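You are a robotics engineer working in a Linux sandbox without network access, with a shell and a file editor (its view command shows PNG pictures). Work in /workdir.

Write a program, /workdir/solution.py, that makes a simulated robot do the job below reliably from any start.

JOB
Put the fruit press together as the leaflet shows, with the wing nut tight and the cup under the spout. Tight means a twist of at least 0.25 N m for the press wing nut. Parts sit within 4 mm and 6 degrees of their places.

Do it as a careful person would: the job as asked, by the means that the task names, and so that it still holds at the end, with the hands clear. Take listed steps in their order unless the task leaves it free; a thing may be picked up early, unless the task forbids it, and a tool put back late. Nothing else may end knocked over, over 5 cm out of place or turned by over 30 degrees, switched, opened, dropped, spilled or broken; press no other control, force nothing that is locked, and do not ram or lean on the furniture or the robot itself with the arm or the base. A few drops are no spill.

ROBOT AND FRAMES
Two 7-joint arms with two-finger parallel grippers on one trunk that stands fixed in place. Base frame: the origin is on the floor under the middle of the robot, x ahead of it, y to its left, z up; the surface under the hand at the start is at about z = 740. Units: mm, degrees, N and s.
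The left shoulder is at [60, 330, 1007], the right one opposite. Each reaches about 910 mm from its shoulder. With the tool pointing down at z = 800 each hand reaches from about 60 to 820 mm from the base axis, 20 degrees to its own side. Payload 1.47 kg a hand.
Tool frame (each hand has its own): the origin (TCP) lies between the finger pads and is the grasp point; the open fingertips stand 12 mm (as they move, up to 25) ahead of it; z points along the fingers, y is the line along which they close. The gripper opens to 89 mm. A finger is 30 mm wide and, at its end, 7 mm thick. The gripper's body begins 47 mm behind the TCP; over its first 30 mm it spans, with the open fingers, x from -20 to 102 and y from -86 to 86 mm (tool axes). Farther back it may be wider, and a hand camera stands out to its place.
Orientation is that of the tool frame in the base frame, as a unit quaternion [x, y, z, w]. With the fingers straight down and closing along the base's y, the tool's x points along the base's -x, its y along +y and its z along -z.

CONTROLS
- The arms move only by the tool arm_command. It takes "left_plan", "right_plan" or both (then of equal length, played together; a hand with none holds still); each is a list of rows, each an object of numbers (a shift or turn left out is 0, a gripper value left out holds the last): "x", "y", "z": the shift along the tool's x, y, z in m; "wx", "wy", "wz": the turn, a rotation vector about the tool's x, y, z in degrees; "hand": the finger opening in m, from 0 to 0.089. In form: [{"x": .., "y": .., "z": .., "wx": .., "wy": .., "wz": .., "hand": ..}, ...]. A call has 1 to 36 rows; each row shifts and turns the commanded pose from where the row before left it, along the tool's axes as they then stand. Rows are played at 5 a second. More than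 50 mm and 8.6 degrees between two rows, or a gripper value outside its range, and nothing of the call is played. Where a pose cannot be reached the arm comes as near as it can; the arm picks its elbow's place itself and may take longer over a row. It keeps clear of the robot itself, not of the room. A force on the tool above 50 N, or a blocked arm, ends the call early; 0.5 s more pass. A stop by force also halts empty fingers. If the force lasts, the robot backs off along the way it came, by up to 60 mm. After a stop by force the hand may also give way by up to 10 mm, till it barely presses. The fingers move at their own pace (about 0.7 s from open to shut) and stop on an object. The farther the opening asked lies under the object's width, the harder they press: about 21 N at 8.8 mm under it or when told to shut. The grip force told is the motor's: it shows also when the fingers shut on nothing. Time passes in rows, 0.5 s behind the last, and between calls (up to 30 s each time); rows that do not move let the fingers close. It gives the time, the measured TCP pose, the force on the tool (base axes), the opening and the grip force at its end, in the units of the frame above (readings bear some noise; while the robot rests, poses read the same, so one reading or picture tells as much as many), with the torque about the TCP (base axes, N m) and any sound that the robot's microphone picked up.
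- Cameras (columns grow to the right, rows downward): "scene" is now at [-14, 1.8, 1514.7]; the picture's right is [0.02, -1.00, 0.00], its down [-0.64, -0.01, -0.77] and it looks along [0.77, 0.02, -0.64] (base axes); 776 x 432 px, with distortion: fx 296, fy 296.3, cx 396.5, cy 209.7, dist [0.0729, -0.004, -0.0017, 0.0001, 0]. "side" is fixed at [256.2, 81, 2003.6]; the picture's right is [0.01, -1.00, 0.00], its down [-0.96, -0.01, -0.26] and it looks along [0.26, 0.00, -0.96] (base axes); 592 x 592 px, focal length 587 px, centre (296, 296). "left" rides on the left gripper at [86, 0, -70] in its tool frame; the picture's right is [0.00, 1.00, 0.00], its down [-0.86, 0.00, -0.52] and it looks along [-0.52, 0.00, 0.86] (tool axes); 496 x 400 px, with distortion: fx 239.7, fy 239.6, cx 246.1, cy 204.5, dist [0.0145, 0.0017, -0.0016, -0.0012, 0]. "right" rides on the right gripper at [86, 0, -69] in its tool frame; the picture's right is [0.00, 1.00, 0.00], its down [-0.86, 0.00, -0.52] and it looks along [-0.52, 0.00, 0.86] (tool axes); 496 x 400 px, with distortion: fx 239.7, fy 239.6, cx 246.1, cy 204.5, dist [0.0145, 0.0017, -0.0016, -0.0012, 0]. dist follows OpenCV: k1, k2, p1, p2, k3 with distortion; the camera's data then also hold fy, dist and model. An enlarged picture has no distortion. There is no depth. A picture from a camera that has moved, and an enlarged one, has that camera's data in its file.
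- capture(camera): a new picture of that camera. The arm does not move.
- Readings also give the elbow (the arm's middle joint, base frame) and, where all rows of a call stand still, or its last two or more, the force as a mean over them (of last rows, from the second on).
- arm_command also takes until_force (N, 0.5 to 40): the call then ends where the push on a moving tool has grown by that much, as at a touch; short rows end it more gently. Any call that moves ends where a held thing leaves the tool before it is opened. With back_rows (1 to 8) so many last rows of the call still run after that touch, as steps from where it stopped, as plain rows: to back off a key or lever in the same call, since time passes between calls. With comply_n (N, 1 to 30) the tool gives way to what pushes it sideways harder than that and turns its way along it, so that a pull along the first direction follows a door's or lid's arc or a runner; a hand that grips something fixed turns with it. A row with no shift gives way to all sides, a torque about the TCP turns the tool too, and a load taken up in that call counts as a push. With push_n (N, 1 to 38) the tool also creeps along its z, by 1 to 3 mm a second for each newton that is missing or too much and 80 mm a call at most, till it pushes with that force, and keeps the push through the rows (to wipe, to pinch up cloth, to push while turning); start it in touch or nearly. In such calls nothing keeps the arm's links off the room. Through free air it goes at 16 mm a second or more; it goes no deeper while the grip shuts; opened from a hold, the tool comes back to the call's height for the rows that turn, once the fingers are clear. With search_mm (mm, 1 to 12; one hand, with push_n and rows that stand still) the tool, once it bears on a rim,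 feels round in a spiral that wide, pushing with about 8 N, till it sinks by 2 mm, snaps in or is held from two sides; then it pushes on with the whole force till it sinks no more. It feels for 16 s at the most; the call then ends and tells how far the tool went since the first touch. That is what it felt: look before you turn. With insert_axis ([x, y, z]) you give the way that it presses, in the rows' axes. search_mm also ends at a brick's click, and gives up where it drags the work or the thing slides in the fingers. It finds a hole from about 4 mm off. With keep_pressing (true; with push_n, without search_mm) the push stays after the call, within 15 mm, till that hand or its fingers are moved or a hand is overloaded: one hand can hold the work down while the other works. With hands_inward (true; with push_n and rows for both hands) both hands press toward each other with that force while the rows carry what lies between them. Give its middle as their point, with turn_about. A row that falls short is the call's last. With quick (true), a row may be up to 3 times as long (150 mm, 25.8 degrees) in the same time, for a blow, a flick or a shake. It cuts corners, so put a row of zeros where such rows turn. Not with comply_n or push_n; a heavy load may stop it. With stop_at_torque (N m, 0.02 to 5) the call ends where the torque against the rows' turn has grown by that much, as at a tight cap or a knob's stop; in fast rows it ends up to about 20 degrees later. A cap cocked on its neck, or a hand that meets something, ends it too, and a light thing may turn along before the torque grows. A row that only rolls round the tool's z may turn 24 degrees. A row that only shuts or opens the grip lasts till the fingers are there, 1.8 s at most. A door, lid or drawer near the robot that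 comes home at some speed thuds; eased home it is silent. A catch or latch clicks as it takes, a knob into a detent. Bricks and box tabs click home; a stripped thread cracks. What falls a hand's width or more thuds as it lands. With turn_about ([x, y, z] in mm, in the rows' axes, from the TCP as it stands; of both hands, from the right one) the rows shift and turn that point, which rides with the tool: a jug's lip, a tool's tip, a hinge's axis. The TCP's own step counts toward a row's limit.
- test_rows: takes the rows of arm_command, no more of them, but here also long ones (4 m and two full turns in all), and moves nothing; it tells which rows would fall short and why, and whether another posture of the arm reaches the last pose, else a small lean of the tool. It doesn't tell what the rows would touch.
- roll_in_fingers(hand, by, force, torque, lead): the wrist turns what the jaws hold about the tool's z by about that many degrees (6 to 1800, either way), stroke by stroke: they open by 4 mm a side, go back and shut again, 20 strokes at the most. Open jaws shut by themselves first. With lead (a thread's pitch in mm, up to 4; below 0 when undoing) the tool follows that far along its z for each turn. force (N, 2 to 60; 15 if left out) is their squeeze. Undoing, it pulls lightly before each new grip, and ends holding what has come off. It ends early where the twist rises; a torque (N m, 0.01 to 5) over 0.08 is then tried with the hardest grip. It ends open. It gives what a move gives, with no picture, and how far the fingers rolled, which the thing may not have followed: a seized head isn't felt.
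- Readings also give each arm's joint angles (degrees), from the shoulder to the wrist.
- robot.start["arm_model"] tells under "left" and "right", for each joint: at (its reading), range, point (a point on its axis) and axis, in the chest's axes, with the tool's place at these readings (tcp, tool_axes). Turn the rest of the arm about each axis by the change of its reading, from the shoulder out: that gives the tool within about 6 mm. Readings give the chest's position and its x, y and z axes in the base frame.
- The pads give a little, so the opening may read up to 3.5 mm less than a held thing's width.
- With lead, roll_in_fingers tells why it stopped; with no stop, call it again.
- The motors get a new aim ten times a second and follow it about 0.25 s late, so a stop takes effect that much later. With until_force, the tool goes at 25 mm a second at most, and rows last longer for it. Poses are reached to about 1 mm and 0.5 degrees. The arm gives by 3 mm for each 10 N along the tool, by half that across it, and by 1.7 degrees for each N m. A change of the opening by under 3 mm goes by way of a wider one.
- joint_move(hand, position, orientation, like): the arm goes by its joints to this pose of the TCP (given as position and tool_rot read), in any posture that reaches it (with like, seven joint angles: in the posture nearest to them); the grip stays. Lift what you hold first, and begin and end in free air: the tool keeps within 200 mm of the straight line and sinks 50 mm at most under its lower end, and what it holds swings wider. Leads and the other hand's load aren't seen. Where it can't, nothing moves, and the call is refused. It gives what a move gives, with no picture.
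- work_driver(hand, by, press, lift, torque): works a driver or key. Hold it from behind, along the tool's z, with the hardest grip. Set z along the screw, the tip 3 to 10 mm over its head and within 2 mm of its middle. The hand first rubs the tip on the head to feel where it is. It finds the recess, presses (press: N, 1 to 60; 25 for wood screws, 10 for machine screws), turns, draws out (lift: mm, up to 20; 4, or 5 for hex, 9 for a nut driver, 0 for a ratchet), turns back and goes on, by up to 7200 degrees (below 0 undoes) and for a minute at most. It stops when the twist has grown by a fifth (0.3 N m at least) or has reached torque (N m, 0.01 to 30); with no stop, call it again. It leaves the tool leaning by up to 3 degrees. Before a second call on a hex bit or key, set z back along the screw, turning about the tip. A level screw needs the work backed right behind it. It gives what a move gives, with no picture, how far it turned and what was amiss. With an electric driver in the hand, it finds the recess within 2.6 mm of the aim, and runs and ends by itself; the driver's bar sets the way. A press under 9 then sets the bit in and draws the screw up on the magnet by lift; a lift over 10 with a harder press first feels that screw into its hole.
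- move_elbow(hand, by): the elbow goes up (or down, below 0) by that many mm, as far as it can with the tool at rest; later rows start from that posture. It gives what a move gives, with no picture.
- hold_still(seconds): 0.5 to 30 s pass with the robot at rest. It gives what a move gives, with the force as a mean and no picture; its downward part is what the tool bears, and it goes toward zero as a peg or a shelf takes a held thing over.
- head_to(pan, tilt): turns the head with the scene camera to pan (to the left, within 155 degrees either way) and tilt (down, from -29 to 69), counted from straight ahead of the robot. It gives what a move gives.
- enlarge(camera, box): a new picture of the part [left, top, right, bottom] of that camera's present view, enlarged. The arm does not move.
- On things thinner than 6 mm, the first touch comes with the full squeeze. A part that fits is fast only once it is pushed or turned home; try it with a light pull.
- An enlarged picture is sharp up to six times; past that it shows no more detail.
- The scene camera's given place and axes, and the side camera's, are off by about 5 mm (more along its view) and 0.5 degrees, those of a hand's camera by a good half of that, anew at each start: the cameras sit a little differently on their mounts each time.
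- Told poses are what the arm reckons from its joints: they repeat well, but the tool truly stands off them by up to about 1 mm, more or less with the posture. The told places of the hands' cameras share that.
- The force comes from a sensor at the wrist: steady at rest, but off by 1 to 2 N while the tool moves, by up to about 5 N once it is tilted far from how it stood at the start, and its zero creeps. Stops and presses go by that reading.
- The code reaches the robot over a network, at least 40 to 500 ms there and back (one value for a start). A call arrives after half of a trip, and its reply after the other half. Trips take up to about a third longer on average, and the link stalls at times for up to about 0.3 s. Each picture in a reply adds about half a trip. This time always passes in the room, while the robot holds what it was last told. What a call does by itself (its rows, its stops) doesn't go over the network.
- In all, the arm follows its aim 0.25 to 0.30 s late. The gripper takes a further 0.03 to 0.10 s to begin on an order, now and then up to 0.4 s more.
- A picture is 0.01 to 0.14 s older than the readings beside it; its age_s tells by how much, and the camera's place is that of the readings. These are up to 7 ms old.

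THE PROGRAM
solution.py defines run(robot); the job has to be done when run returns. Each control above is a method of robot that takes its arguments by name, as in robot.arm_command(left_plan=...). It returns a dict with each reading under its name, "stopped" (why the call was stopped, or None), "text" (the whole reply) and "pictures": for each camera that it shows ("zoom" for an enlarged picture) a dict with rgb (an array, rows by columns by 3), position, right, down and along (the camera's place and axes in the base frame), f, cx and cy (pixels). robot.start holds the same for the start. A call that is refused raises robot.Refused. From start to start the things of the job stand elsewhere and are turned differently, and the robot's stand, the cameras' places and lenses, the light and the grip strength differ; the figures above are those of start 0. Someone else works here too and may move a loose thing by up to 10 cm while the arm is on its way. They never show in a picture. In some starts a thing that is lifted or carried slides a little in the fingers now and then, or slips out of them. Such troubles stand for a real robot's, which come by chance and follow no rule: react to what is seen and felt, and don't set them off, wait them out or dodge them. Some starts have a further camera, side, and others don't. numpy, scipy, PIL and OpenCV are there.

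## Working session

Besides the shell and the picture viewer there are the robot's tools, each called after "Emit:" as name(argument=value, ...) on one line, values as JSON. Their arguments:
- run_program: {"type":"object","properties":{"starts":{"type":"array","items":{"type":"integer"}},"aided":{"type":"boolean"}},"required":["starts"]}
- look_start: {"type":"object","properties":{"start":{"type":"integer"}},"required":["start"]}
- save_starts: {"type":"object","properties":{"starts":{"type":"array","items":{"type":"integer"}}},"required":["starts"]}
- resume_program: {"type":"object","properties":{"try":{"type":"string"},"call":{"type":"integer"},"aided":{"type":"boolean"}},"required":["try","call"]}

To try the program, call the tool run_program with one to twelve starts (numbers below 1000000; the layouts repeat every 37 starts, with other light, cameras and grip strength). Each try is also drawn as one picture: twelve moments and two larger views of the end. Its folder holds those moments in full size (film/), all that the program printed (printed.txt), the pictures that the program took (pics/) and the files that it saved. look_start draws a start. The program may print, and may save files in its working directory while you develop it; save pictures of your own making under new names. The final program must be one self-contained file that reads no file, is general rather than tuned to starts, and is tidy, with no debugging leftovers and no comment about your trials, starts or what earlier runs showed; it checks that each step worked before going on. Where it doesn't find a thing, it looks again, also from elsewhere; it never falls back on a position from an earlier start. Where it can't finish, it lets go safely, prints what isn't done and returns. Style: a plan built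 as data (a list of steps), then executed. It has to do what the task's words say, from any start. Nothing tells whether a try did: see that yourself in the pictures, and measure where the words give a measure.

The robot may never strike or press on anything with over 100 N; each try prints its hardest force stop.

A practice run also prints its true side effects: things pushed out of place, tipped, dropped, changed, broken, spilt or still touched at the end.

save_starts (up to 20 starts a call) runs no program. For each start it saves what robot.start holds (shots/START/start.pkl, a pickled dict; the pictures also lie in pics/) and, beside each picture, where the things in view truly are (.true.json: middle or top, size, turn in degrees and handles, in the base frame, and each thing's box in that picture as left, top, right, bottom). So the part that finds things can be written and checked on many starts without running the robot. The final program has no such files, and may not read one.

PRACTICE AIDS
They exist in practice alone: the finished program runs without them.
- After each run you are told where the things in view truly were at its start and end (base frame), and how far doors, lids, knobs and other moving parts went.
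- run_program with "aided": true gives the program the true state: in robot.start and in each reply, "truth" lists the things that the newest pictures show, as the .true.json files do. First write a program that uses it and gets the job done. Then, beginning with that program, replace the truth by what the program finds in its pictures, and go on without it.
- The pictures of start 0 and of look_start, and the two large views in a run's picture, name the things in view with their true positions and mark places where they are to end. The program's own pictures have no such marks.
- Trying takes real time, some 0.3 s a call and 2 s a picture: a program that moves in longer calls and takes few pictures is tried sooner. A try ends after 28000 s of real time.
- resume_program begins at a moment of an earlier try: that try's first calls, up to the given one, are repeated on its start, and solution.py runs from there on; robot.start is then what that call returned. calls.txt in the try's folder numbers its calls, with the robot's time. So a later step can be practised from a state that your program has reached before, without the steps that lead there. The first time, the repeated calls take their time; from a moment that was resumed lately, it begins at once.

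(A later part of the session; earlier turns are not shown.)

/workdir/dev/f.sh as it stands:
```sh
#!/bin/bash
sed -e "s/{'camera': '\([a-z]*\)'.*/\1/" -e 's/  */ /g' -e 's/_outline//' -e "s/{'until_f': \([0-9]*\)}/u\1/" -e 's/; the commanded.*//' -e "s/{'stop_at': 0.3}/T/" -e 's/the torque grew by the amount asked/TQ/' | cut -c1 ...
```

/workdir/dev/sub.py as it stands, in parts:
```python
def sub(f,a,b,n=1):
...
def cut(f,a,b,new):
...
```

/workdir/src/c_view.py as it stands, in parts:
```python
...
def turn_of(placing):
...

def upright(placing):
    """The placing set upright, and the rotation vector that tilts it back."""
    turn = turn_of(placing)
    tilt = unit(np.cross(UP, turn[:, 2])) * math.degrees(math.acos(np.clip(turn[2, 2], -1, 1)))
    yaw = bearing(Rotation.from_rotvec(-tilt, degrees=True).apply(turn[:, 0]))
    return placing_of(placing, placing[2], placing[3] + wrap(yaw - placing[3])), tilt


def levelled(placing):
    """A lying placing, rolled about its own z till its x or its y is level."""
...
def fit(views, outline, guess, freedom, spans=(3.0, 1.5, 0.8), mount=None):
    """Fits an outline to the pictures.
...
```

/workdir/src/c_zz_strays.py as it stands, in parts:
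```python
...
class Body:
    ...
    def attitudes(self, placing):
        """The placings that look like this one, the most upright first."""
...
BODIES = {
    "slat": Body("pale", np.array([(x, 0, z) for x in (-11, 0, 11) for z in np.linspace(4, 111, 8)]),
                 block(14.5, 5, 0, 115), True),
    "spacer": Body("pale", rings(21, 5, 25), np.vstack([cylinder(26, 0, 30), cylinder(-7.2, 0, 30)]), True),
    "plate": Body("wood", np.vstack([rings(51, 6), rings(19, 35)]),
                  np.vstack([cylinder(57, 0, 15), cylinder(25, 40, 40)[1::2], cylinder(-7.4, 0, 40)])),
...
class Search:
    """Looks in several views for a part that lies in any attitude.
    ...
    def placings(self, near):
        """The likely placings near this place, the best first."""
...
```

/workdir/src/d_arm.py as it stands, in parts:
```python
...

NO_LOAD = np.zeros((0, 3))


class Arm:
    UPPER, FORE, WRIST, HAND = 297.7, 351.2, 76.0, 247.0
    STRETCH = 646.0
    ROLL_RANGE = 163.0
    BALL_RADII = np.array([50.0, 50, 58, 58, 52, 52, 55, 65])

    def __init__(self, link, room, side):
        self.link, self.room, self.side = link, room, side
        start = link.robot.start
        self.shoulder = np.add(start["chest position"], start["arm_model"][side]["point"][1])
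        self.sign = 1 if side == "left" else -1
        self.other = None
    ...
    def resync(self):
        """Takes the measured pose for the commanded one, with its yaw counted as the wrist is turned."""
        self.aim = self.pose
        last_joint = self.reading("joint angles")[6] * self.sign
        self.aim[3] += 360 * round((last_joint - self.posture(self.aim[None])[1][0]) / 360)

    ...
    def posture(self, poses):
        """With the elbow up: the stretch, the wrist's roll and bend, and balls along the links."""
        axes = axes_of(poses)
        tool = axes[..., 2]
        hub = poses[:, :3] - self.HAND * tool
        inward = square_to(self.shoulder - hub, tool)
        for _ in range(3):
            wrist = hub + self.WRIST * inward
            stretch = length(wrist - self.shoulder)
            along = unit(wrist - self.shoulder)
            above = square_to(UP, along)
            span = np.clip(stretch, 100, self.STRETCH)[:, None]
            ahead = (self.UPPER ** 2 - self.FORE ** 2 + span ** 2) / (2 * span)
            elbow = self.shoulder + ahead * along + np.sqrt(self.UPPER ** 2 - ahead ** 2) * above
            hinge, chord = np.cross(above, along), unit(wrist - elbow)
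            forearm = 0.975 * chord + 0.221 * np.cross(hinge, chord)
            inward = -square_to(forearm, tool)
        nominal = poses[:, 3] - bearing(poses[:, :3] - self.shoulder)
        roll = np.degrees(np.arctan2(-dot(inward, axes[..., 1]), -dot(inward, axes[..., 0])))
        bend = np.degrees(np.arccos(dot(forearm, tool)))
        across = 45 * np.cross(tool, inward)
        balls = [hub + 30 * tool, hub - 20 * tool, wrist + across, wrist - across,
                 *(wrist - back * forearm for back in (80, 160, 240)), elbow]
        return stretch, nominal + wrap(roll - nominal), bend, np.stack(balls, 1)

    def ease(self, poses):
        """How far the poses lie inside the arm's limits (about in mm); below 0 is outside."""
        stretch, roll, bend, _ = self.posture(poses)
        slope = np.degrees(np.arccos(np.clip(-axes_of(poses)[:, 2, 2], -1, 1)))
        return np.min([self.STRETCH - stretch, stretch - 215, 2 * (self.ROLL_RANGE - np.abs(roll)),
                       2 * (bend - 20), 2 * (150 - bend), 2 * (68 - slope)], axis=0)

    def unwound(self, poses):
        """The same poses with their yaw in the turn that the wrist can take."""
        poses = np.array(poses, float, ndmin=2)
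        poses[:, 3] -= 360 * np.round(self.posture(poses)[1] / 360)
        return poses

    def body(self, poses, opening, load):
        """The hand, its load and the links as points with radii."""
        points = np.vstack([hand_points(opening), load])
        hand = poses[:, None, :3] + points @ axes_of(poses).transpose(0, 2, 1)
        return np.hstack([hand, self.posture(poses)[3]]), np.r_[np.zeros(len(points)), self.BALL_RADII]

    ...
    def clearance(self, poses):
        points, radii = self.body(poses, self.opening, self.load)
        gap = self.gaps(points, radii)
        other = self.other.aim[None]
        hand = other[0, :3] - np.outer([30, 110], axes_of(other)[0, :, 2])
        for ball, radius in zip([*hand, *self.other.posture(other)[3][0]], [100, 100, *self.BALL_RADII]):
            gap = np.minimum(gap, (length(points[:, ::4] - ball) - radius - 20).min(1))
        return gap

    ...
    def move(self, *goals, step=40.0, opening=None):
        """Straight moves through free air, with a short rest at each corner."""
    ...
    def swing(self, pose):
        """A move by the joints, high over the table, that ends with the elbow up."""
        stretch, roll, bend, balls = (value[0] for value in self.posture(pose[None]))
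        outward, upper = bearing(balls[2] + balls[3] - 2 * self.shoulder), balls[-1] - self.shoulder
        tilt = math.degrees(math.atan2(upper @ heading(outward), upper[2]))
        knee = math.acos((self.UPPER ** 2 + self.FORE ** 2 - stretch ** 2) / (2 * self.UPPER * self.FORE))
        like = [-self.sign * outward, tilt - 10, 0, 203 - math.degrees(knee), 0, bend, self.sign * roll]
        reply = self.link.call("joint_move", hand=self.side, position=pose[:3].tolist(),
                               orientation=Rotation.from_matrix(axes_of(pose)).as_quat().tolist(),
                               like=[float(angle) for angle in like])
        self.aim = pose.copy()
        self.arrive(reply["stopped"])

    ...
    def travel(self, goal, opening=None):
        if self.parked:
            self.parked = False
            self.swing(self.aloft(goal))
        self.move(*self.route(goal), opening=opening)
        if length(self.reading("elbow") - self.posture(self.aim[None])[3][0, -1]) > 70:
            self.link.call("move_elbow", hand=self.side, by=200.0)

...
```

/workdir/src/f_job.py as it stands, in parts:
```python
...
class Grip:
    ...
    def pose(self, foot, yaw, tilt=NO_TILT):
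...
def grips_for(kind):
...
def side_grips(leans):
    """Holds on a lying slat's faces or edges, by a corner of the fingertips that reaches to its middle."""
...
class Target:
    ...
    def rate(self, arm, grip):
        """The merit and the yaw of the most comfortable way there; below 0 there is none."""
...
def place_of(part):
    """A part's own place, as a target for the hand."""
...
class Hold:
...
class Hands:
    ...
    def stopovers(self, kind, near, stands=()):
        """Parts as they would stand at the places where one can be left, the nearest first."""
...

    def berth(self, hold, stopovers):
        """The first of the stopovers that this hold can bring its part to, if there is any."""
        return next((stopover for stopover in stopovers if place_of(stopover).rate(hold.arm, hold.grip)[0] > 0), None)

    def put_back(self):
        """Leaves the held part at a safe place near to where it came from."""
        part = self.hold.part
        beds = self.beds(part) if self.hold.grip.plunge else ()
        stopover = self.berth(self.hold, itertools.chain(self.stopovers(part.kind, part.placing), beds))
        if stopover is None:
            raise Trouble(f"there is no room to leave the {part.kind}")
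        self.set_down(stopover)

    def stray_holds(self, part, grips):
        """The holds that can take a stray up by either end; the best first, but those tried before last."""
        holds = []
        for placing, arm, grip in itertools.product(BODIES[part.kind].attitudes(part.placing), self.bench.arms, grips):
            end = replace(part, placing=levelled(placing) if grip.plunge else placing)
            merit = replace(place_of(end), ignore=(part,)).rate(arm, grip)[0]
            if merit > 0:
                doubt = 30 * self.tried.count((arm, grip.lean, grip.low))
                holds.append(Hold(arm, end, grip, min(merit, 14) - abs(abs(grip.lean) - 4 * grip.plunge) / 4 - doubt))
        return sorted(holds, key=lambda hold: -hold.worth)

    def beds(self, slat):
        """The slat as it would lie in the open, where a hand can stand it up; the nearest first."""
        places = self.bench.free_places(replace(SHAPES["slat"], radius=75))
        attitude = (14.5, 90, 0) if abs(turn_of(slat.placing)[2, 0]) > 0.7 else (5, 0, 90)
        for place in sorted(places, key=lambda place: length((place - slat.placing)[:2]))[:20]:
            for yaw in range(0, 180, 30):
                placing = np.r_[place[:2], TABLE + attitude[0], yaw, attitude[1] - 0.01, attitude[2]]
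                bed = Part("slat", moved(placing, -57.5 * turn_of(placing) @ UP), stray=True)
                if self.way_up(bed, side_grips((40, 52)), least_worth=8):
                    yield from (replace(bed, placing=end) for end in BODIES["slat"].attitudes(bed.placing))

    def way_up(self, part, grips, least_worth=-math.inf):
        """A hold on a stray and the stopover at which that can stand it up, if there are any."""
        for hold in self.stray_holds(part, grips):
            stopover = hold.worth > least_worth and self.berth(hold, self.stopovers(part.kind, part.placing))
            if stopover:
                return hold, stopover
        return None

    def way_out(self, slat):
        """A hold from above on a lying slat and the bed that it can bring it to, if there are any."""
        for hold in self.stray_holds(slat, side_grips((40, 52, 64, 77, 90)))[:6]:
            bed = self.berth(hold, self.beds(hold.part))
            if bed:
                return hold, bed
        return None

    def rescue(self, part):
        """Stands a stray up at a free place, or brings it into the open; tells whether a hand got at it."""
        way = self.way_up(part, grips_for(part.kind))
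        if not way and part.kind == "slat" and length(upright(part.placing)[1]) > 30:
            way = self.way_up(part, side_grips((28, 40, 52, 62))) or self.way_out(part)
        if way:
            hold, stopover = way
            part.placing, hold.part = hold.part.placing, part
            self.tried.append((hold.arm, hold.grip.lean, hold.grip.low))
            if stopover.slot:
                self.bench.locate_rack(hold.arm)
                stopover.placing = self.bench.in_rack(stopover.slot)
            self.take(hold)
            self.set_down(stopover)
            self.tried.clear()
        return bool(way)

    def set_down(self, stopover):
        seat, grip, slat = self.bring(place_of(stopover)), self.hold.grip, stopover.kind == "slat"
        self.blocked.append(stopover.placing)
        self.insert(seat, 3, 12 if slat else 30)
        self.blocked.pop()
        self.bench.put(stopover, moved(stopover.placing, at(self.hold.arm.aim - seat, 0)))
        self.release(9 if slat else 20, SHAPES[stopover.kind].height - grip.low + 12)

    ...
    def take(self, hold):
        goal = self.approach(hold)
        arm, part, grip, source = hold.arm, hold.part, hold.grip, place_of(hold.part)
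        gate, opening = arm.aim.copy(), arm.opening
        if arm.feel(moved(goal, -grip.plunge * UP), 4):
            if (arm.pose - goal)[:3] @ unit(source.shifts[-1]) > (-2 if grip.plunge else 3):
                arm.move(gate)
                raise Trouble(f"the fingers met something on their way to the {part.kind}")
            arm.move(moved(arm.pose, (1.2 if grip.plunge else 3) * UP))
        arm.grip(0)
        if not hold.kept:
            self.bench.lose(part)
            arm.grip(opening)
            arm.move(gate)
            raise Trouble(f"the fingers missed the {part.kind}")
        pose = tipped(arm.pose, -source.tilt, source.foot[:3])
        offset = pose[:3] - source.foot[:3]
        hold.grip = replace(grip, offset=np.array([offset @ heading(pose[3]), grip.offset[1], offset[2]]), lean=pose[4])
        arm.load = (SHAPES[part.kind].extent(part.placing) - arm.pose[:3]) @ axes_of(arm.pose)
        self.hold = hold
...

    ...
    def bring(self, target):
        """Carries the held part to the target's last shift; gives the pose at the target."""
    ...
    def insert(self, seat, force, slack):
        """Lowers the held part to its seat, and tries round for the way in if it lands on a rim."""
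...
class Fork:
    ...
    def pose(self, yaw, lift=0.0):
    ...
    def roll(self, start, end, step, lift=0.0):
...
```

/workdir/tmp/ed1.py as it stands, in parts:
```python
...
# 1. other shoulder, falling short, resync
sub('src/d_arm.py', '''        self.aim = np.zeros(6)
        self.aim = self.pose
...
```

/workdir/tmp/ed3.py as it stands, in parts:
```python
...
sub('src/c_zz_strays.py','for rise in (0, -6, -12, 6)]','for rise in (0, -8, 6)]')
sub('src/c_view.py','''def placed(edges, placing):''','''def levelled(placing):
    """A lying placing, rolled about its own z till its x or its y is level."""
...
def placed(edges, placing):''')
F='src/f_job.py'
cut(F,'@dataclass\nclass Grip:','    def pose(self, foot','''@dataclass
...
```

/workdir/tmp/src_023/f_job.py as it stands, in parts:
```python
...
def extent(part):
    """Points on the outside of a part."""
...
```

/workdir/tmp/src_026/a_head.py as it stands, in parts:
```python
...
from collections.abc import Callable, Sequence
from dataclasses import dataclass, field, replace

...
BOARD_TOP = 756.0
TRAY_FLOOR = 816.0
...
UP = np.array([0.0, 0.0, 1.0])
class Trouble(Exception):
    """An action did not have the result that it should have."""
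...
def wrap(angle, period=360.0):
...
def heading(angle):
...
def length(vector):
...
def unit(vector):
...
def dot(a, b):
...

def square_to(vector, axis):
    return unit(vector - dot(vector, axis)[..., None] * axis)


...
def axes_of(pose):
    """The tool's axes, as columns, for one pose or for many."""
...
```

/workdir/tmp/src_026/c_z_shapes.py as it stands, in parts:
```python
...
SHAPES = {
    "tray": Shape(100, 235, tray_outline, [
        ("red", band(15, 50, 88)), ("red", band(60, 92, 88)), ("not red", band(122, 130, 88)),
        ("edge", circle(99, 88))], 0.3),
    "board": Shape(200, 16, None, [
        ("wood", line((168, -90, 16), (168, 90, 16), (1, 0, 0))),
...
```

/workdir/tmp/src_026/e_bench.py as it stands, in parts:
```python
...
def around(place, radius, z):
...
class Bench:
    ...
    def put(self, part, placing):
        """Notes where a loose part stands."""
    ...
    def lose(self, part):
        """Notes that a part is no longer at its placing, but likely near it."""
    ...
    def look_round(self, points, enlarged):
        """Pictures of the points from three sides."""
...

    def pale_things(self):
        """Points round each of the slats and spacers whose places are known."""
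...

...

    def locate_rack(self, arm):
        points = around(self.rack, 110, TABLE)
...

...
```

Emit:
run_program(starts=[74,77], aided=true)

```text
start 74: the program ran to its end; ended at 1261 s after 422 calls; force stops 0; side effects: none; picture: runs/029_start74/film.png
truly, at the start (base frame, mm): fruit press base middle [618.0, 132.0, 857.0], turned -90.0 degrees; press slat middle [518.0, 534.0, 803.0], turned -89.0 degrees; press slat middle [520.0, 474.0, 803.0], turned -89.0 degrees; press slat middle [521.0, 414.0, 803.0], turned -89.0 degrees; press slat middle [522.0, 354.0, 803.0], turned -89.0 degrees; press slat middle [584.0, 535.0, 803.0], turned -89.0 degrees; press slat middle [585.0, 475.0, 803.0], turned -89.0 degrees; press slat middle [587.0, 415.0, 803.0], turned -89.0 degrees; press slat middle [588.0, 355.0, 803.0], turned -89.0 degrees; press slat middle [650.0, 537.0, 803.0], turned -89.0 degrees; press slat middle [651.0, 477.0, 803.0], turned -89.0 degrees; press slat middle [653.0, 417.0, 803.0], turned -89.0 degrees; press slat middle [654.0, 357.0, 803.0], turned -89.0 degrees; pressing plate middle [476.0, -228.0, 760.0], turned -169.0 degrees; spacer block middle [479.0, -104.0, 755.0], turned 136.0 degrees; spacer block middle [446.0, 150.0, 755.0], turned 164.0 degrees
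truly, at the end (base frame, mm): fruit press base middle [618.0, 132.0, 857.0], turned -90.0 degrees; press slat middle [519.0, 474.0, 803.0], turned 95.0 degrees; press slat middle [717.0, 221.0, 761.0], turned -155.0 degrees; press slat middle [475.0, 276.0, 745.0], turned 121.0 degrees; press slat middle [618.0, 343.0, 767.0], turned -170.0 degrees; press slat middle [584.0, 535.0, 803.0], turned -89.0 degrees; press slat middle [585.0, 475.0, 803.0], turned -89.0 degrees; press slat middle [587.0, 416.0, 803.0], turned -89.0 degrees; press slat middle [580.0, 356.0, 803.0], turned -89.0 degrees; press slat middle [650.0, 537.0, 803.0], turned -89.0 degrees; press slat middle [643.0, 477.0, 803.0], turned -89.0 degrees; press slat middle [653.0, 417.0, 803.0], turned -89.0 degrees; press slat middle [654.0, 357.0, 803.0], turned -89.0 degrees; pressing plate middle [476.0, -228.0, 760.0], turned -169.0 degrees; spacer block middle [479.0, -104.0, 755.0], turned 136.0 degrees; spacer block middle [446.0, 150.0, 755.0], turned 164.0 degrees

start 77: the program ran to its end; ended at 1061 s after 387 calls; force stops 0; side effects: press slat3 is still touched; picture: runs/029_start77/film.png
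truly, at the start (base frame, mm): fruit press base middle [449.0, 78.0, 857.0], turned -91.0 degrees; press slat middle [466.0, 453.0, 803.0], turned -89.0 degrees; press slat middle [467.0, 393.0, 803.0], turned -89.0 degrees; press slat middle [468.0, 333.0, 803.0], turned -89.0 degrees; press slat middle [470.0, 273.0, 803.0], turned -89.0 degrees; press slat middle [532.0, 455.0, 803.0], turned -89.0 degrees; press slat middle [533.0, 395.0, 803.0], turned -89.0 degrees; press slat middle [534.0, 335.0, 803.0], turned -89.0 degrees; press slat middle [536.0, 275.0, 803.0], turned -89.0 degrees; press slat middle [598.0, 456.0, 803.0], turned -89.0 degrees; press slat middle [599.0, 396.0, 803.0], turned -89.0 degrees; press slat middle [600.0, 336.0, 803.0], turned -89.0 degrees; press slat middle [602.0, 276.0, 803.0], turned -89.0 degrees; pressing plate middle [348.0, -361.0, 760.0], turned -86.0 degrees; spacer block middle [479.0, -144.0, 755.0], turned 70.0 degrees; spacer block middle [379.0, -131.0, 755.0], turned -54.0 degrees
truly, at the end (base frame, mm): fruit press base middle [449.0, 78.0, 857.0], turned -91.0 degrees; press slat middle [470.0, 274.0, 803.0], turned 91.0 degrees; press slat middle [379.0, 116.0, 873.0], turned -91.0 degrees; press slat middle [457.0, 487.0, 843.0], turned -89.0 degrees; press slat middle [444.0, 102.0, 840.0], turned 120.0 degrees; press slat middle [532.0, 455.0, 803.0], turned -89.0 degrees; press slat middle [533.0, 395.0, 803.0], turned -89.0 degrees; press slat middle [534.0, 335.0, 803.0], turned -89.0 degrees; press slat middle [536.0, 275.0, 803.0], turned -89.0 degrees; press slat middle [598.0, 456.0, 803.0], turned -89.0 degrees; press slat middle [599.0, 396.0, 803.0], turned -89.0 degrees; press slat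 middle [600.0, 336.0, 803.0], turned -89.0 degrees; press slat middle [602.0, 276.0, 803.0], turned -89.0 degrees; pressing plate middle [348.0, -361.0, 760.0], turned -86.0 degrees; spacer block middle [479.0, -144.0, 755.0], turned 70.0 degrees; spacer block middle [381.0, -134.0, 755.0], turned -50.0 degrees
```

```bash
cd /workdir && for d in runs/029*; do echo $d; grep -E "DROP|STRAY|RESCUE|PRINT|TROUBLE|RESULT|CRASH|== round" $d/log.txt | sed -e 's/STRAY \(#[0-9]*\) \[[^]]*\] ->/S \1/' -e 's/Grip(offset=array//' -e 's/, spare.*)//' | dev/f.sh 150; done
```

```text
runs/029_start74
== round 0
DROP slat [564. 300. 976.]
TROUBLE the left hand did not arrive: a held thing left the tool
 S #61 [556.3 309.7 738.8 31. 0. -0. ] share 0.99 tilt 0 | truth press slat [-0.7 -0.3 -0.7] 0
 RESCUE left ([ 0. , 0. , 124.18]), lean=0, width=10, low=99, skew=0.0 worth 14
RESULT strays 0 loose 12 empty 12
== round 1
DROP slat [ 594. 267. 1028.]
TROUBLE the left hand did not arrive: a held thing left the tool
 S #95 [ 627.4 286. 767.1 -169.9 -0.1 90.2] share 0.84 tilt 90 | truth press slat [-0.7 -0.4 -0.1] 90
RESULT strays 1 loose 11 empty 12
== round 2
DROP slat [532. 307. 974.]
TROUBLE the left hand did not arrive: a held thing left the tool
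 S #119 [607.4 399.2 767.2 10.1 -0. 89.8] share 0.87 tilt 90 | truth press slat [-0.5 -0.4 0.4] 90
 S #131 [607.4 399. 767.3 10. -0.6 89.7] share 0.91 tilt 90 | truth press slat [-0.6 -0.6 0.6] 90
RESULT strays 2 loose 10 empty 12
== round 3
DROP slat [522. 444. 911.]
TROUBLE the left hand did not arrive: a held thing left the tool
 S #155 [ 627.4 286.1 767.8 -169.9 0.5 90.2] share 0.88 tilt 90 | truth press slat [-0.6 -0.2 0.6] 90
 S #167 [ 627.4 285.9 767.7 -169.9 -0.2 90.3] share 0.87 tilt 90 | truth press slat [-0.6 -0.5 0.4] 90
 S #179 [518.2 473.5 744.9 91.8 -0. 0.1] share 0.95 tilt 0 | truth press slat [-0.7 -0.5 -0.6] 0
 RESCUE left ([ 0. , 0. , 124.18]), lean=0, width=10, low=99, skew=0.0 worth 14
RESULT strays 2 loose 10 empty 12
== round 4
DROP slat [697. 203. 972.]
TROUBLE the left hand did not arrive: a held thing left the tool
 S #213 [607.3 399.2 767.4 10.1 -0.1 89.7] share 0.85 tilt 90 | truth press slat [-0.6 -0.4 0.7] 90
 S #225 [ 627.4 285.8 767.8 -169.9 0.2 90.3] share 0.89 tilt 90 | truth press slat [-0.6 -0.6 0.5] 90
 S #237 [ 740.5 168.6 761.6 -154.8 -1.9 90. ] share 0.84 tilt 90 | truth press slat [-1. -0.4 0.6] 90
RESULT strays 3 loose 9 empty 12
== round 5
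DROP slat [ 619. 239. 1071.]
TROUBLE the left hand did not arrive: a held thing left the tool
 S #261 [ 627.4 285.8 768. -170. 0. 90.4] share 0.83 tilt 90 | truth press slat [-0.6 -0.6 0.6] 90
 S #273 [607.2 399. 767.1 10.1 0.1 89.7] share 0.86 tilt 90 | truth press slat [-0.7 -0.6 0.4] 90
 S #285 [ 620.1 177.7 907.5 -176.7 -2.9 132.9] share 0.81 tilt 133 | truth press slat [-0.4 -1.4 1.4] 47
 S #297 [607.4 399.2 767.4 10. -0.3 89.9] share 0.88 tilt 90 | truth press slat [-0.6 -0.4 0.6] 90
 RESCUE left ([29.44, 0. , 69.01]), lean=40, width=10, low=np.float64(39.430796490030744), skew=0 worth 14
TROUBLE the fingers met something on their way to the slat
 S #315 [ 627.3 285.9 767.1 -170. 0. 90.2] share 0.93 tilt 90 | truth press slat [-0.8 -0.5 -0.1] 90
 S #327 [ 627.3 286.1 767.5 -170. 0.4 90.1] share 0.87 tilt 90 | truth press slat [-0.7 -0.3 0.4] 90
 S #339 [ 611. 261.8 829.3 -176.1 -3.3 -47.1] share 0.87 tilt 47 | truth press slat [-0.9 -1.1 1.4] 47
 S #351 [ 627.3 286.5 767.6 -169.9 0.5 89.6] share 0.86 tilt 90 | truth press slat [-0.7 0.1 1. ] 90
 RESCUE left ([-29.44, 0. , 69.01]), lean=-40, width=10, low=np.float64(39.430796490030744), skew=0 worth 14
TROUBLE the fingers met something on their way to the slat
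RESULT strays 4 loose 8 empty 12
== round 6
TROUBLE the fingers met something on their way to the slat
 S #374 [607.3 399.1 767.1 10.1 -0.3 89.7] share 0.86 tilt 90 | truth press slat [-0.6 -0.5 0.4] 90
 S #386 [589.6 355.4 745.6 91.6 0. -10.1] share 0.93 tilt 10 | truth press slat [-0.5 -0.8 -0.8] 10
 S #398 [ 611. 261.5 829.7 -175.9 -3.8 -47. ] share 0.86 tilt 47 | truth press slat [-0.4 -1.2 1.8] 47
 S #410 [ 627.4 286. 767.8 -170. 0.7 90.2] share 0.88 tilt 90 | truth press slat [-0.6 -0.4 0.6] 90
 RESCUE left ([29.32, 0. , 90.85]), lean=40, width=29, low=np.float64(61.430796490030744), skew=90 worth 14
RESULT strays 3 loose 9 empty 12
runs/029_start77
== round 0
DROP slat [ 518. 114. 1072.]
TROUBLE the left hand did not arrive: a held thing left the tool
 S #59 [507.4 145.8 839. -97.1 -0.2 89.7] share 0.87 tilt 90 | truth press slat [-0.7 -0.1 0.3] 90
 RESCUE right ([ 29.32, 0. , 112.85]), lean=40, width=29, low=np.float64(83.43079649003074), skew=90 worth 14
TROUBLE the right hand has no clear way to [448. 333. 885. 181. 40. 0.]
TROUBLE the right hand has no clear way to [448. 333. 885. 181. 40. 0.]
RESULT strays 0 loose 11 empty 12
== round 1
DROP slat [ 451. 185. 1072.]
TROUBLE the left hand did not arrive: a held thing left the tool
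 S #98 [463.4 219.7 854.5 3.8 -6.4 107.4] share 0.79 tilt 107 | truth press slat [-0.1 -1.9 -0.6] 106
 RESCUE left ([ 29.32, 0. , 112.85]), lean=40, width=29, low=np.float64(83.43079649003074), skew=90 worth 14
RESULT strays 0 loose 11 empty 12
== round 2
DROP slat [ 378. 115. 1072.]
TROUBLE the left hand did not arrive: a held thing left the tool
 S #156 [379. 116.2 815. -90.2 0. 0. ] share 0.95 tilt 0 | truth press slat [ 0. 0.2 -0.5] 180
RESULT strays 0 loose 10 empty 11
== round 3
DROP slat [ 483. 54. 1073.]
TROUBLE the left hand did not arrive: a held thing left the tool
 S #181 [378.6 -33.8 771.6 -36.5 15.3 108.8] share 0.21 tilt 108 | truth press slat [-15.7 23.3 0.7] 81
 S #209 [455.8 360.1 761.6 2.9 84. 91.7] share 0.48 tilt 90 | truth press slat [-77. -32.4 -41.6] 0
RESULT strays 1 loose 9 empty 11
== round 4
DROP slat [491. 277. 999.]
TROUBLE the left hand did not arrive: a held thing left the tool
 S #231 [489.9 298.5 760.7 14. 0. -0. ] share 0.97 tilt 0 | truth press slat [-0. -0.5 -0.8] 0
 S #271 [ 440.7 264.9 755.8 -10.9 64.5 -102.3] share 0.20 tilt 95 | truth press slat [-49.5 23.1 -68.5] 0
 S #286 [ 308.5 -122.6 746.1 116.2 -1.2 81.4] share 0.78 tilt 81 | truth press slat [1.6 0.3 1.7] 81
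 RESCUE left ([ 0. , 0. , 124.18]), lean=0, width=10, low=99, skew=0.0 worth 14
 RESCUE left ([ 29.32, 0. , 112.85]), lean=40, width=29, low=np.float64(83.43079649003074), skew=90 worth 11
RESULT strays 0 loose 10 empty 11
== round 5
DROP slat [402. 290. 980.]
TROUBLE the left hand did not arrive: a held thing left the tool
 S #336 [400.4 305. 739. 110.1 0. -0. ] share 1.00 tilt 0 | truth press slat [-0.7 0. -0.5] 0
 RESCUE left ([ 0. , 0. , 124.18]), lean=0, width=10, low=99, skew=0.0 worth 14
RESULT strays 0 loose 10 empty 11
== round 6
DROP slat [ 404. 90. 1074.]
TROUBLE the left hand did not arrive: a held thing left the tool
 S #372 [308.2 -12.7 746.5 -17.7 0.1 89.9] share 0.89 tilt 90 | truth press slat [0.7 0.5 1.6] 90
 RESCUE left ([30.54, 0. , 84.77]), lean=52, width=29, low=np.float64(56.783655884584896), skew=90 worth 11
TROUBLE the left hand did not arrive: it fell short
TROUBLE the left hand did not arrive: it fell short
RESULT strays 0 loose 9 empty 11
```

```bash
cd /workdir && awk '/#372/,0' runs/029_start77/log.txt | cut -c1-420 | head -30; echo; awk '/== round 6/,/#364/' runs/029_start74/log.txt | dev/f.sh 200;  awk '/#410/,0' runs/029_start74/log.txt | dev/f.sh 200
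```

```text
  #372 enlarge {'camera': 'right', 'box': [192, 85, 299, 172]}
   STRAY #372 [307.6, -13.8, 752.1, -18.9, -1.9, 94.6] -> [308.2 -12.7 746.5 -17.7   0.1  89.9] share 0.89 tilt 90 | truth press slat [0.7 0.5 1.6] 90
  #373 t1024 r n4  p[289.3, -68.9, 1130.2] e[164.   -0.1   0. ] F[-1.4, 0.7, 0.2] M[-0.09, -0.21, 0.01] w88.8  
  #374 joint_move {'hand': 'right', 'position': [272.0, -542.0, 1200.0]}
  #375 joint_move {'hand': 'left', 'position': [533.0, 365.0, 1130.0]}
  #376 t1032 l n4  p[532.7, 365.4, 1029.6] e[ 4.2  0.  -0.1] F[-0.3, 0.5, 0.0] M[-0.04, -0.06, 0.0] w88.8  
  #377 capture {'camera': 'left'}
   fit rack_outline [533.7 364.4 740.   91.2   0.    0. ] moved [ 1.7 -2.6  0.   1.2] share 0.49
   RESCUE left Grip(offset=array([30.54,  0.  , 84.77]), lean=52, width=29, low=np.float64(56.783655884584896), skew=90, spare=11, plunge=10) worth 11
STATE 377
  #378 t1041 l n25  p[282.8, -93.6, 788.8] e[ 72.6 -38.   -0.2] F[0.2, 0.4, 0.0] M[-0.07, 0.02, 0.05] w39.6  
  #379 move_elbow {'hand': 'left', 'by': 200.0}
  #380 t1045 l n5 {'until_f': 4} p[282.9, -93.7, 768.5] e[ 72.6 -37.9  -0.1] F[0.3, 0.6, 1.0] M[-0.04, 0.09, 0.08] w39.6 row 5: TOUCH 
  #381 t1046 l n2  p[283.9, -93.3, 769.2] e[ 72.7 -37.9  -0.3] F[0.4, 0.3, 0.0] M[-0.05, 0.04, 0.07] w39.6  
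  #382 t1048 l n1  p[283.9, -93.3, 769.2] e[ 72.7 -37.9  -0.3] F[0.6, 0.2, 0.1] M[-0.04, 0.04, 0.07] w29.1  
  #383 t1049 l n2  p[282.7, -93.7, 803.2] e[ 72.3 -38.1   0.1] F[0.4, 0.4, -0.3] M[-0.05, 0.03, 0.07] w29.1  
  #384 t1057 l n36  p[424.6, 515.6, 881.0] e[-178.7   51.9    0.2] F[0.8, 0.3, -0.7] M[0.0, 0.01, -0.04] w29.1  [[-138, 25, 82, 166, -49, -26, 168]]
  #385 t1058 l n3  p[428.0, 503.4, 875.7] e[-178.7   51.9    0.2] F[0.6, 0.2, -0.7] M[-0.01, 0.0, -0.04] w29.1  ["left hand out of reach, approached as far as the arm can: row 1 (row 1: the arm would meet the robot's body; short by 22.0 mm and 0.0 degrees)", [-133, 23, 80, 168, -44, -30, 166]]
TROUBLE the left hand did not arrive: it fell short
  #386 t1060 l n1  p[428.1, 503.2, 875.8] e[-178.8   51.9    0.3] F[0.6, 0.2, -0.4] M[0.0, 0.02, -0.04] w29.1  [[-134, 23, 80, 168, -44, -30, 166]]
  #387 t1061 l n3  p[433.2, 486.5, 869.2] e[-178.8   51.9    0.3] F[0.9, 0.5, -0.6] M[-0.03, 0.04, -0.07] w29.1  ["left hand out of reach, approached as far as the arm can: row 1 (row 1: the arm would meet the robot's body; short by 9.0 mm and 0.0 degrees)", [-121, 17, 72, 169, -43, -36, 170]]
TROUBLE the left hand did not arrive: it fell short
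RESULT strays 0 loose 9 empty 11
STATE 387

== round 6
 #357 t1052 l n16 p[585.5, 445.1, 1030.0] e[12.1 -0.1 -0.1] F[-0.2, 0.0, 0.1] M[0.01, -0.02, 0.01] w20.8 
 #358 capture left
 fit rack [585.2 445.2 740. 91.5 0. 0. ] moved [-1.6 1.3 0. -1.5] share 0.43
 #359 t1058 l n11 p[587.8, 355.5, 894.8] e[91.6 -0. 0.2] F[-0.1, 0.2, 0.1] M[-0.02, -0.01, 0.01] w33.6 
 #360 enlarge left
 fit slat [594.8 347.2 746. 93.2 0.2 0. ] moved [ 7.2 -8. 0. 1.7] share 0.62
 #361 t1062 l n6 u4 p[590.2, 352.4, 884.3] e[92.4 -0.1 0.2] F[-0.2, 0.1, 0.8] M[-0.01, -0.02, 0.0] w33.6 row 5: TOUCH 
 #362 t1063 l n2 p[587.8, 355.3, 895.2] e[91.9 -0. 0.2] F[-0.2, 0.0, 0.1] M[0.01, -0.03, 0.0] w33.6 
TROUBLE the fingers met something on their way to the slat
 #363 t1069 l n26 p[607.5, 398.7, 1020.3] e[-107.6 0.1 0.2] F[-0.3, 0.2, 0.0] M[-0.01, -0.04, 0.0] w88.4 
 #364 capture left
 #410 enlarge left
 STRAY #410 [627.0, 284.1, 775.0, -169.7, 3.2, 90.1] -> [ 627.4 286. 767.8 -170. 0.7 90.2] share 0.88 tilt 90 | truth press slat [-0.6 -0.4 0.6] 90
 #411 t1235 l n15 p[592.3, 437.6, 1030.2] e[11.3 0. -0.1] F[-0.2, -0.1, 0.1] M[0.04, -0.03, 0.0] w88.4 
 #412 capture left
 fit rack [585.3 445.2 740. 91.4 0. 0. ] moved [-2.5 -0. 0. -1.6] share 0.45
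 RESCUE left Grip(offset=array([29.32, 0. , 90.85]), lean=40, width=29, low=np.float64(61.430796490030744), skew=90, spare=11, plunge=10) worth 14
STATE 412
 #413 t1240 l n13 p[617.9, 215.7, 946.8] e[97.8 -7.1 -0.1] F[-0.4, 0.0, 0.4] M[0.02, -0.04, -0.01] w39.6 
 #414 t1243 l n9 u4 p[617.8, 216.4, 902.6] e[97.8 -7.1 -0.1] F[-0.1, -0.1, 0.4] M[0.04, 0.0, -0.01] w39.6 
 #415 t1244 l n1 p[617.8, 216.3, 902.3] e[97.8 -7.1 -0.1] F[-0.1, -0.3, 0.3] M[0.04, -0.01, 0.0] w29.6 
 #416 t1246 l n2 p[618.1, 216.0, 938.0] e[97.8 -7.1 -0.1] F[-0.1, 1.2, 0.3] M[0.03, -0.05, 0.0] w29.6 
 #417 t1254 l n28 p[541.7, 474.2, 855.1] e[ 1.3 40. 0.2] F[0.8, -0.1, 0.0] M[-0.01, 0.08, 0.01] w29.6 
 #418 t1256 l n7 u3 p[542.0, 473.7, 844.5] e[ 1.3 40. 0.2] F[0.9, 0.0, 0.0] M[-0.02, 0.1, 0.02] w29.6 row 5: TOUCH 
 #419 t1257 l n5 u3 p[542.2, 474.5, 839.6] e[ 1.4 39.6 0.3] F[2.0, -0.3, 0.6] M[0.0, -0.06, 0.01] w29.6 row 4: TOUCH 
 #420 t1258 l n4 u3 p[541.6, 474.5, 839.7] e[ 1.4 39.6 0.1] F[0.9, -0.3, 0.8] M[-0.01, 0.04, 0.0] w29.2 row 2: TOUCH 
 #421 t1260 l n1 p[541.8, 474.6, 839.8] e[ 1.3 40. 0. ] F[0.9, -0.1, 0.4] M[-0.03, 0.1, 0.01] w38.0 
 #422 t1261 l n3 p[541.4, 474.2, 905.0] e[ 1.3 40. 0.1] F[0.7, -0.1, 0.1] M[-0.02, 0.09, 0.02] w38.0 
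RESULT strays 3 loose 9 empty 12
STATE 422
```

View /workdir/runs/029_start77/film.png

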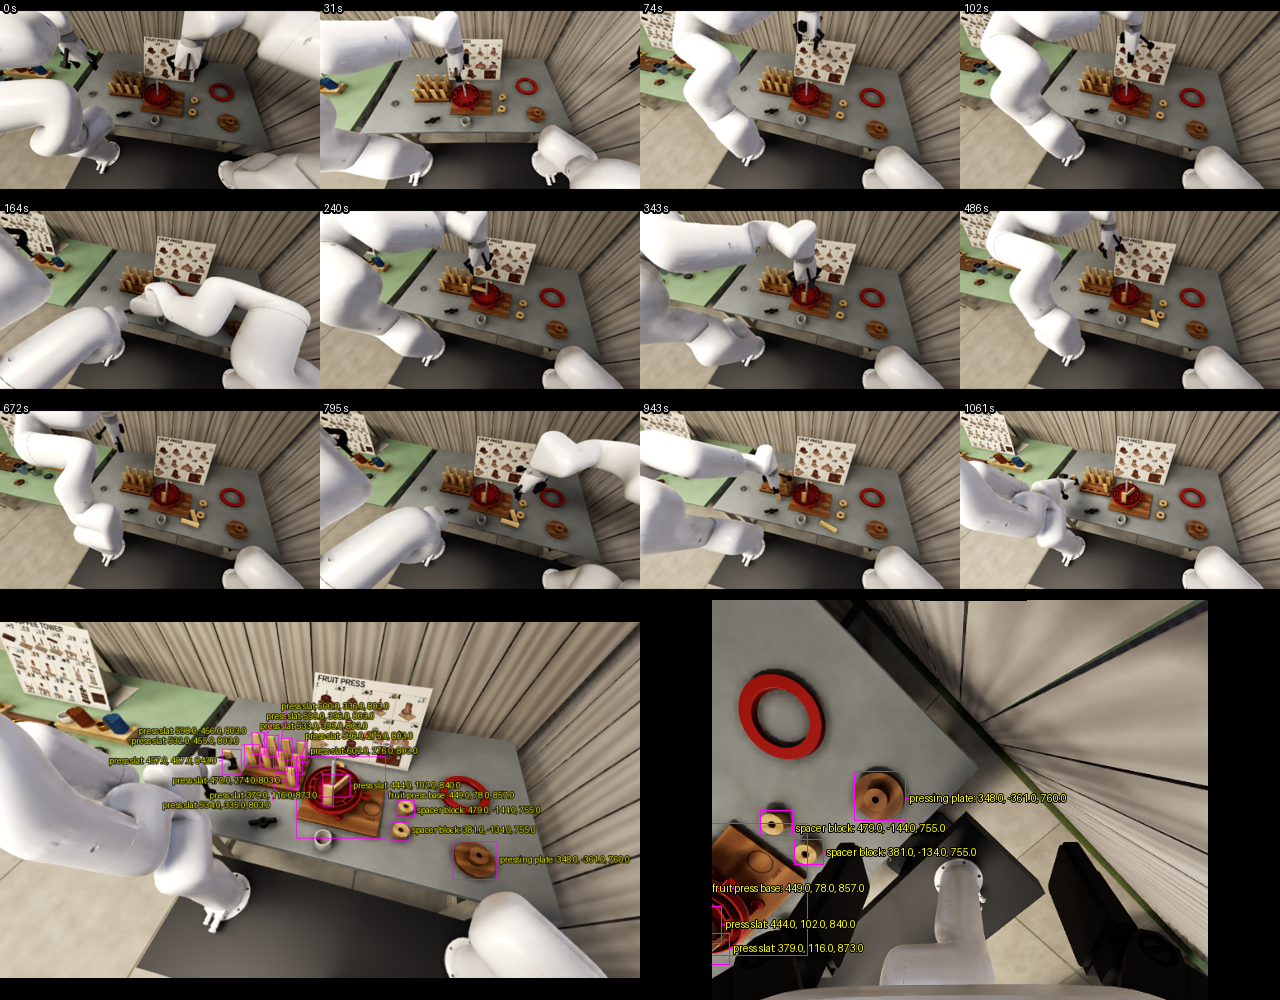

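```bash
cd /workdir && grep -n "posture(" src/*.py dev/*.py | cut -c1-170; cat > tmp/ed4.py <<'EOF'
import sys; sys.path.insert(0,'dev')
from sub import sub, cut
D='src/d_arm.py'
sub(D,'''NO_LOAD = np.zeros((0, 3))

''','''NO_LOAD = np.zeros((0, 3))


@dataclass
class Posture:
    """For each of some poses: the distance from shoulder to wrist, the wrist's three angles, and
    balls along the links, the elbow last."""
    stretch: np.ndarray
    swivel: np.ndarray
    bend: np.ndarray
    roll: np.ndarray
    balls: np.ndarray

''')
sub(D,'self.posture(self.aim[None])[1][0]','self.posture(self.aim[None]).roll[0]')
sub(D,'''"""With the elbow up: the stretch, the wrist's roll and bend, and balls along the links."""''','''"""How the arm would stand at these poses, with its elbow up."""''')
sub(D,'''        bend = np.degrees(np.arccos(dot(forearm, tool)))
''','''        swivel, bend = angle_between(hinge, np.cross(forearm, tool)), angle_between(forearm, tool)
''')
sub(D,'return stretch, nominal + wrap(roll - nominal), bend, np.stack(balls, 1)','return Posture(stretch, swivel, bend, nominal + wrap(roll - nominal), np.stack(balls, 1))')
cut(D,'        stretch, roll, bend, _ = self.posture(poses)','    def unwound','''        arm, slope = self.posture(poses), angle_between(axes_of(poses)[..., 2], -UP)
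        angles = [self.ROLL_RANGE - np.abs(arm.roll), 75 - arm.swivel, arm.bend - 20, 150 - arm.bend, 68 - slope]
        return np.min([self.STRETCH - arm.stretch, arm.stretch - 215 - slope, 2 * np.min(angles, axis=0)], axis=0)

''')
sub(D,'self.posture(poses)[1] / 360','self.posture(poses).roll / 360')
sub(D,'self.posture(poses)[3]]','self.posture(poses).balls]')
sub(D,'self.other.posture(other)[3][0]','self.other.posture(other).balls[0]')
sub(D,'''        stretch, roll, bend, balls = (value[0] for value in self.posture(pose[None]))
''','''        stretch, _, bend, roll, balls = (value[0] for value in astuple(self.posture(pose[None])))
''')
sub(D,'self.posture(self.aim[None])[3][0, -1]','self.posture(self.aim[None]).balls[0, -1]')
sub('src/a_head.py','import dataclass, field','import astuple, dataclass, field')
sub('src/a_head.py','''def square_to(''','''def angle_between(a, b):
    return np.degrees(np.arccos(np.clip(dot(unit(a), unit(b)), -1, 1)))


def square_to(''')
sub('src/c_view.py','math.degrees(math.acos(np.clip(turn[2, 2], -1, 1)))','angle_between(UP, turn[:, 2])')
B='src/e_bench.py'
cut(B,'    def pale_things(self):','    def locate_rack','''    def known(self, kind):
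        """The placings of the parts of this kind that have been seen, the slats in the press included."""
        seen = [part.placing for part in self.parts if part.kind == kind and part in self.room.things]
        return seen + [solid.place for solid in self.room.things["basket"] if kind == "slat" and any(solid.half)]

    def pale_things(self):
        """Points round each of the slats and spacers whose places are known."""
        things = [SHAPES[kind].extent(placing) for kind in ("slat", "spacer") for placing in self.known(kind)]
        return things + [np.vstack([around(solid.place, solid.radius, z) for z in (TRAY_FLOOR + 40, solid.top)])
                         for solid in self.room.things["stack"]]

    def measure_stray(self, part, guess):
        """Takes a close look at where a stray may lie; tells whether it is there."""
        body, points = BODIES[part.kind], SHAPES[part.kind].extent(guess)
        placing, share = body.fit(self.look_round(points + 15 * unit(points - points.mean(0)), True), guess)
        ends = body.attitudes(placing)
        found = share > 0.6 and all(length((end - other)[:3]) > 6 for end in ends for other in self.known(part.kind))
        if found:
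            self.put(part, ends[0])
        return found

    def find_stray(self, part):
        """Looks for a stray where it was last, and round about; tells whether it is found."""
        if self.room.things.pop(part, None) and self.measure_stray(part, part.placing):
            return True
        for offset in (np.zeros(3), *(230 * heading(np.arange(0, 360, 60)))):
            place = part.placing[:3] + offset
            with contextlib.suppress(Trouble):
                views = self.look_round(around(place, 75, BOARD_TOP), False)
                search = Search(views, BODIES[part.kind], self.room, self.pale_things())
                if any(self.measure_stray(part, guess) for guess in search.placings(place)):
                    return True
        return False

''')
F='src/f_job.py'
cut(F,'    def berth(self','    def put_back','''    def berth(self, hold, stopovers, least_merit=10.0):
        """The first of the stopovers that this hold can bring its part to, if there is any."""
        return next((each for each in stopovers if place_of(each).rate(hold.arm, hold.grip)[0] > least_merit), None)

''')
sub(F,'''        stopover = self.berth(self.hold, itertools.chain(self.stopovers(part.kind, part.placing), beds))
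''','''        stopover = self.berth(self.hold, itertools.chain(self.stopovers(part.kind, part.placing), beds), 2)
''')
cut(F,'    def stray_holds(self','    def beds(','''    def stray_holds(self, part, grips, best_lean):
        """The holds that can take a stray up by either end; the best first, but those tried before last."""
        holds = []
        for placing, arm, grip in itertools.product(BODIES[part.kind].attitudes(part.placing), self.bench.arms, grips):
            end = replace(part, placing=levelled(placing) if grip.plunge else placing)
            closing = turn_of(end.placing) @ heading(grip.skew + 90)
            merit = replace(place_of(end), ignore=(part,)).rate(arm, grip)[0]
            if merit > 0 and not (grip.plunge and abs(closing[2]) > 0.1):
                cost = abs(abs(grip.lean) - best_lean) / 4 + length(placing[:2] - arm.shoulder[:2]) / 40
                cost += 30 * self.tried.count((arm, grip.lean, grip.low))
                holds.append(Hold(arm, end, grip, min(merit, 14) - cost))
        return sorted(holds, key=lambda hold: -hold.worth)

''')
sub(F,'''if self.way_up(bed, side_grips((40, 52)), least_worth=8):''','''if self.way_up(bed, side_grips((40, 52)), 40, least_worth=-4):''')
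sub(F,'def way_up(self, part, grips, least_worth=-math.inf):','def way_up(self, part, grips, best_lean, least_worth=-math.inf):')
sub(F,'for hold in self.stray_holds(part, grips):','for hold in self.stray_holds(part, grips, best_lean):')
sub(F,'side_grips((40, 52, 64, 77, 90)))[:6]','side_grips((40, 52, 64, 77, 90)), 90)[:6]')
sub(F,'self.way_up(part, grips_for(part.kind))','self.way_up(part, grips_for(part.kind), 0)')
sub(F,'side_grips((28, 40, 52, 62)))','side_grips((28, 40, 52, 62)), 40)')
sub(F,'''        seat, grip, slat = self.bring(place_of(stopover)), self.hold.grip, stopover.kind == "slat"
        self.blocked.append(stopover.placing)
''','''        self.blocked.append(stopover.placing)
        seat, grip, slat = self.bring(place_of(stopover)), self.hold.grip, stopover.kind == "slat"
''')
sub(F,'''                arm.move(gate)
                raise Trouble(f"the fingers met''','''                arm.move(gate)
                if part.kind == "slat" and not part.stray:
                    self.bench.lose(part)
                raise Trouble(f"the fingers met''')
EOF
python3 tmp/ed4.py; cat dev/dry.py | head -60
```

```text
src/d_arm.py:66:        self.aim[3] += 360 * round((last_joint - self.posture(self.aim[None])[1][0]) / 360)
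src/d_arm.py:79:    def posture(self, poses):
src/d_arm.py:106:        stretch, roll, bend, _ = self.posture(poses)
src/d_arm.py:114:        poses[:, 3] -= 360 * np.round(self.posture(poses)[1] / 360)
src/d_arm.py:121:        return np.hstack([hand, self.posture(poses)[3]]), np.r_[np.zeros(len(points)), self.BALL_RADII]
src/d_arm.py:133:        for ball, radius in zip([*hand, *self.other.posture(other)[3][0]], [100, 100, *self.BALL_RADII]):
src/d_arm.py:235:        stretch, roll, bend, balls = (value[0] for value in self.posture(pose[None]))
src/d_arm.py:257:        if length(self.reading("elbow") - self.posture(self.aim[None])[3][0, -1]) > 70:
dev/dry.py:12:            s.r[a.side+'_elbow']=np.array(a.posture(a.aim[None])[3][0,-1]); s.r[a.side+'_joint angles']=[0]*7
# kinematic dry run of the planning on saved layouts (dev only): python3 dev/dry.py seed jitter starts...
exec(open('/workdir/dev/lib.py').read())
import time, copy, traceback
LAY=pickle.load(open('/workdir/tmp/layouts.pkl','rb'))
class Fake:
    class Refused(Exception): pass
    def __init__(s,n):
        s.start=pickle.load(open(f'/workdir/shots/{n}/start.pkl','rb')); s.r={k:v for k,v in s.start.items() if k!='pictures'}; s.t=0; s.calls=0; s.pics=0
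    def out(s,stopped=None):
        s.calls+=1; s.t+=0.9
        for a in s.job.bench.arms:
            s.r[a.side+'_elbow']=np.array(a.posture(a.aim[None])[3][0,-1]); s.r[a.side+'_joint angles']=[0]*7
        return dict(s.r,stopped=stopped)
    def arm_command(s,**k):
        for h in('left','right'):
            for row in k.get(h+'_plan',[]):
                R=Rotation.from_quat(s.r[h+'_tool_rot']); d=np.array([row.get(c,0) for c in 'xyz'])*1000; w=np.array([row.get('w'+c,0) for c in 'xyz'])
                assert length(d)<=50 and (length(w)<=8.6 or length(w[:2])<1e-6 and abs(w[2])<=24),(d,w)
                s.r[h+'_position']=s.r[h+'_position']+R.apply(d); s.r[h+'_tool_rot']=(R*Rotation.from_rotvec(w,degrees=True)).as_quat(); s.t+=max(0.2,length(d)/25*('until_force' in k))
                if 'hand' in row: s.r[h+'_grip_width']=row['hand']*1000 or s.w
        if k.get('until_force') in (3,6,8,10):
            for h in('left','right'):
                if h+'_plan' in k and s.job.hands.hold: s.r[h+'_position']=s.r[h+'_position']+3*UP
        if 'until_force' in k and k['until_force']==5: return s.out('pull')
        if k.get('stop_at_torque') and s.job.nut_turned>2000: s.seated=True; return s.out('torque')
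        if getattr(s,'seated',0):
            for h in('left','right'): s.r[h+'_moment']=[0,0,1.0]
        return s.out()
    def joint_move(s,hand,position,orientation,like): s.r[hand+'_position']=np.array(position); s.r[hand+'_tool_rot']=orientation; s.t+=2.5; return s.out()
    def move_elbow(s,**k): s.t-=0.9; return s.out()
def stub(job,robot,d):
    b=job.bench
    def find_press():
        job.clear_hands(); b.set_press(d['press'].copy())
    def survey():
        job.clear_hands(); b.room.things.pop('unseen',None)
        if b.rack is not None: return
        for p in d['leaflet']: b.room.things['leaflet']=[Leaflet(p,p[3])]
        b.put_rack(d['rack'].copy())
        for k in b.wanted:
            for p in d[k]: b.put(Part(k,p),p.copy())
    b.find_press=find_press; b.survey=survey
    for a in b.arms:
        def look(points=None): robot.pics+=1
        a.look=look; a.search=lambda *x:None
    g=globals()
    def spot(views,shape,centre,half,z=TABLE,strictness=1): return [np.array(centre,float).copy()]
    g['spot']=spot; g['fit']=lambda views,outline,guess,freedom,spans=None,mount=None:(guess.copy(),1.0,mount)
    g['best_fit']=lambda view,outline,guess,*a:(guess.copy(),1.0)
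    g['fit_press']=lambda views,rough:(rough.copy(),1.0,np.zeros(6))
    take=Hands.take
    def take2(hold,*a,**k):
        robot.w=hold.grip.width; job.note.append('%s%s%+d'%(hold.part.kind[:2],hold.arm.side[0].upper(),hold.grip.lean) if hold.part.kind!='slat' else '%s%s'%(hold.arm.side[0].upper(),hold.grip.lean or '')); return take(job.hands,hold,*a,**k)
    job.hands.take=take2; job.note=[]
    sd=Hands.set_down
    def sd2(s): job.note.append('>'); return sd(job.hands,s)
    job.hands.set_down=sd2
def layout(n,rng,jit):
    d=copy.deepcopy(LAY[n])
    if n==4: d['cup']=[placing_of((225,-271))]
```

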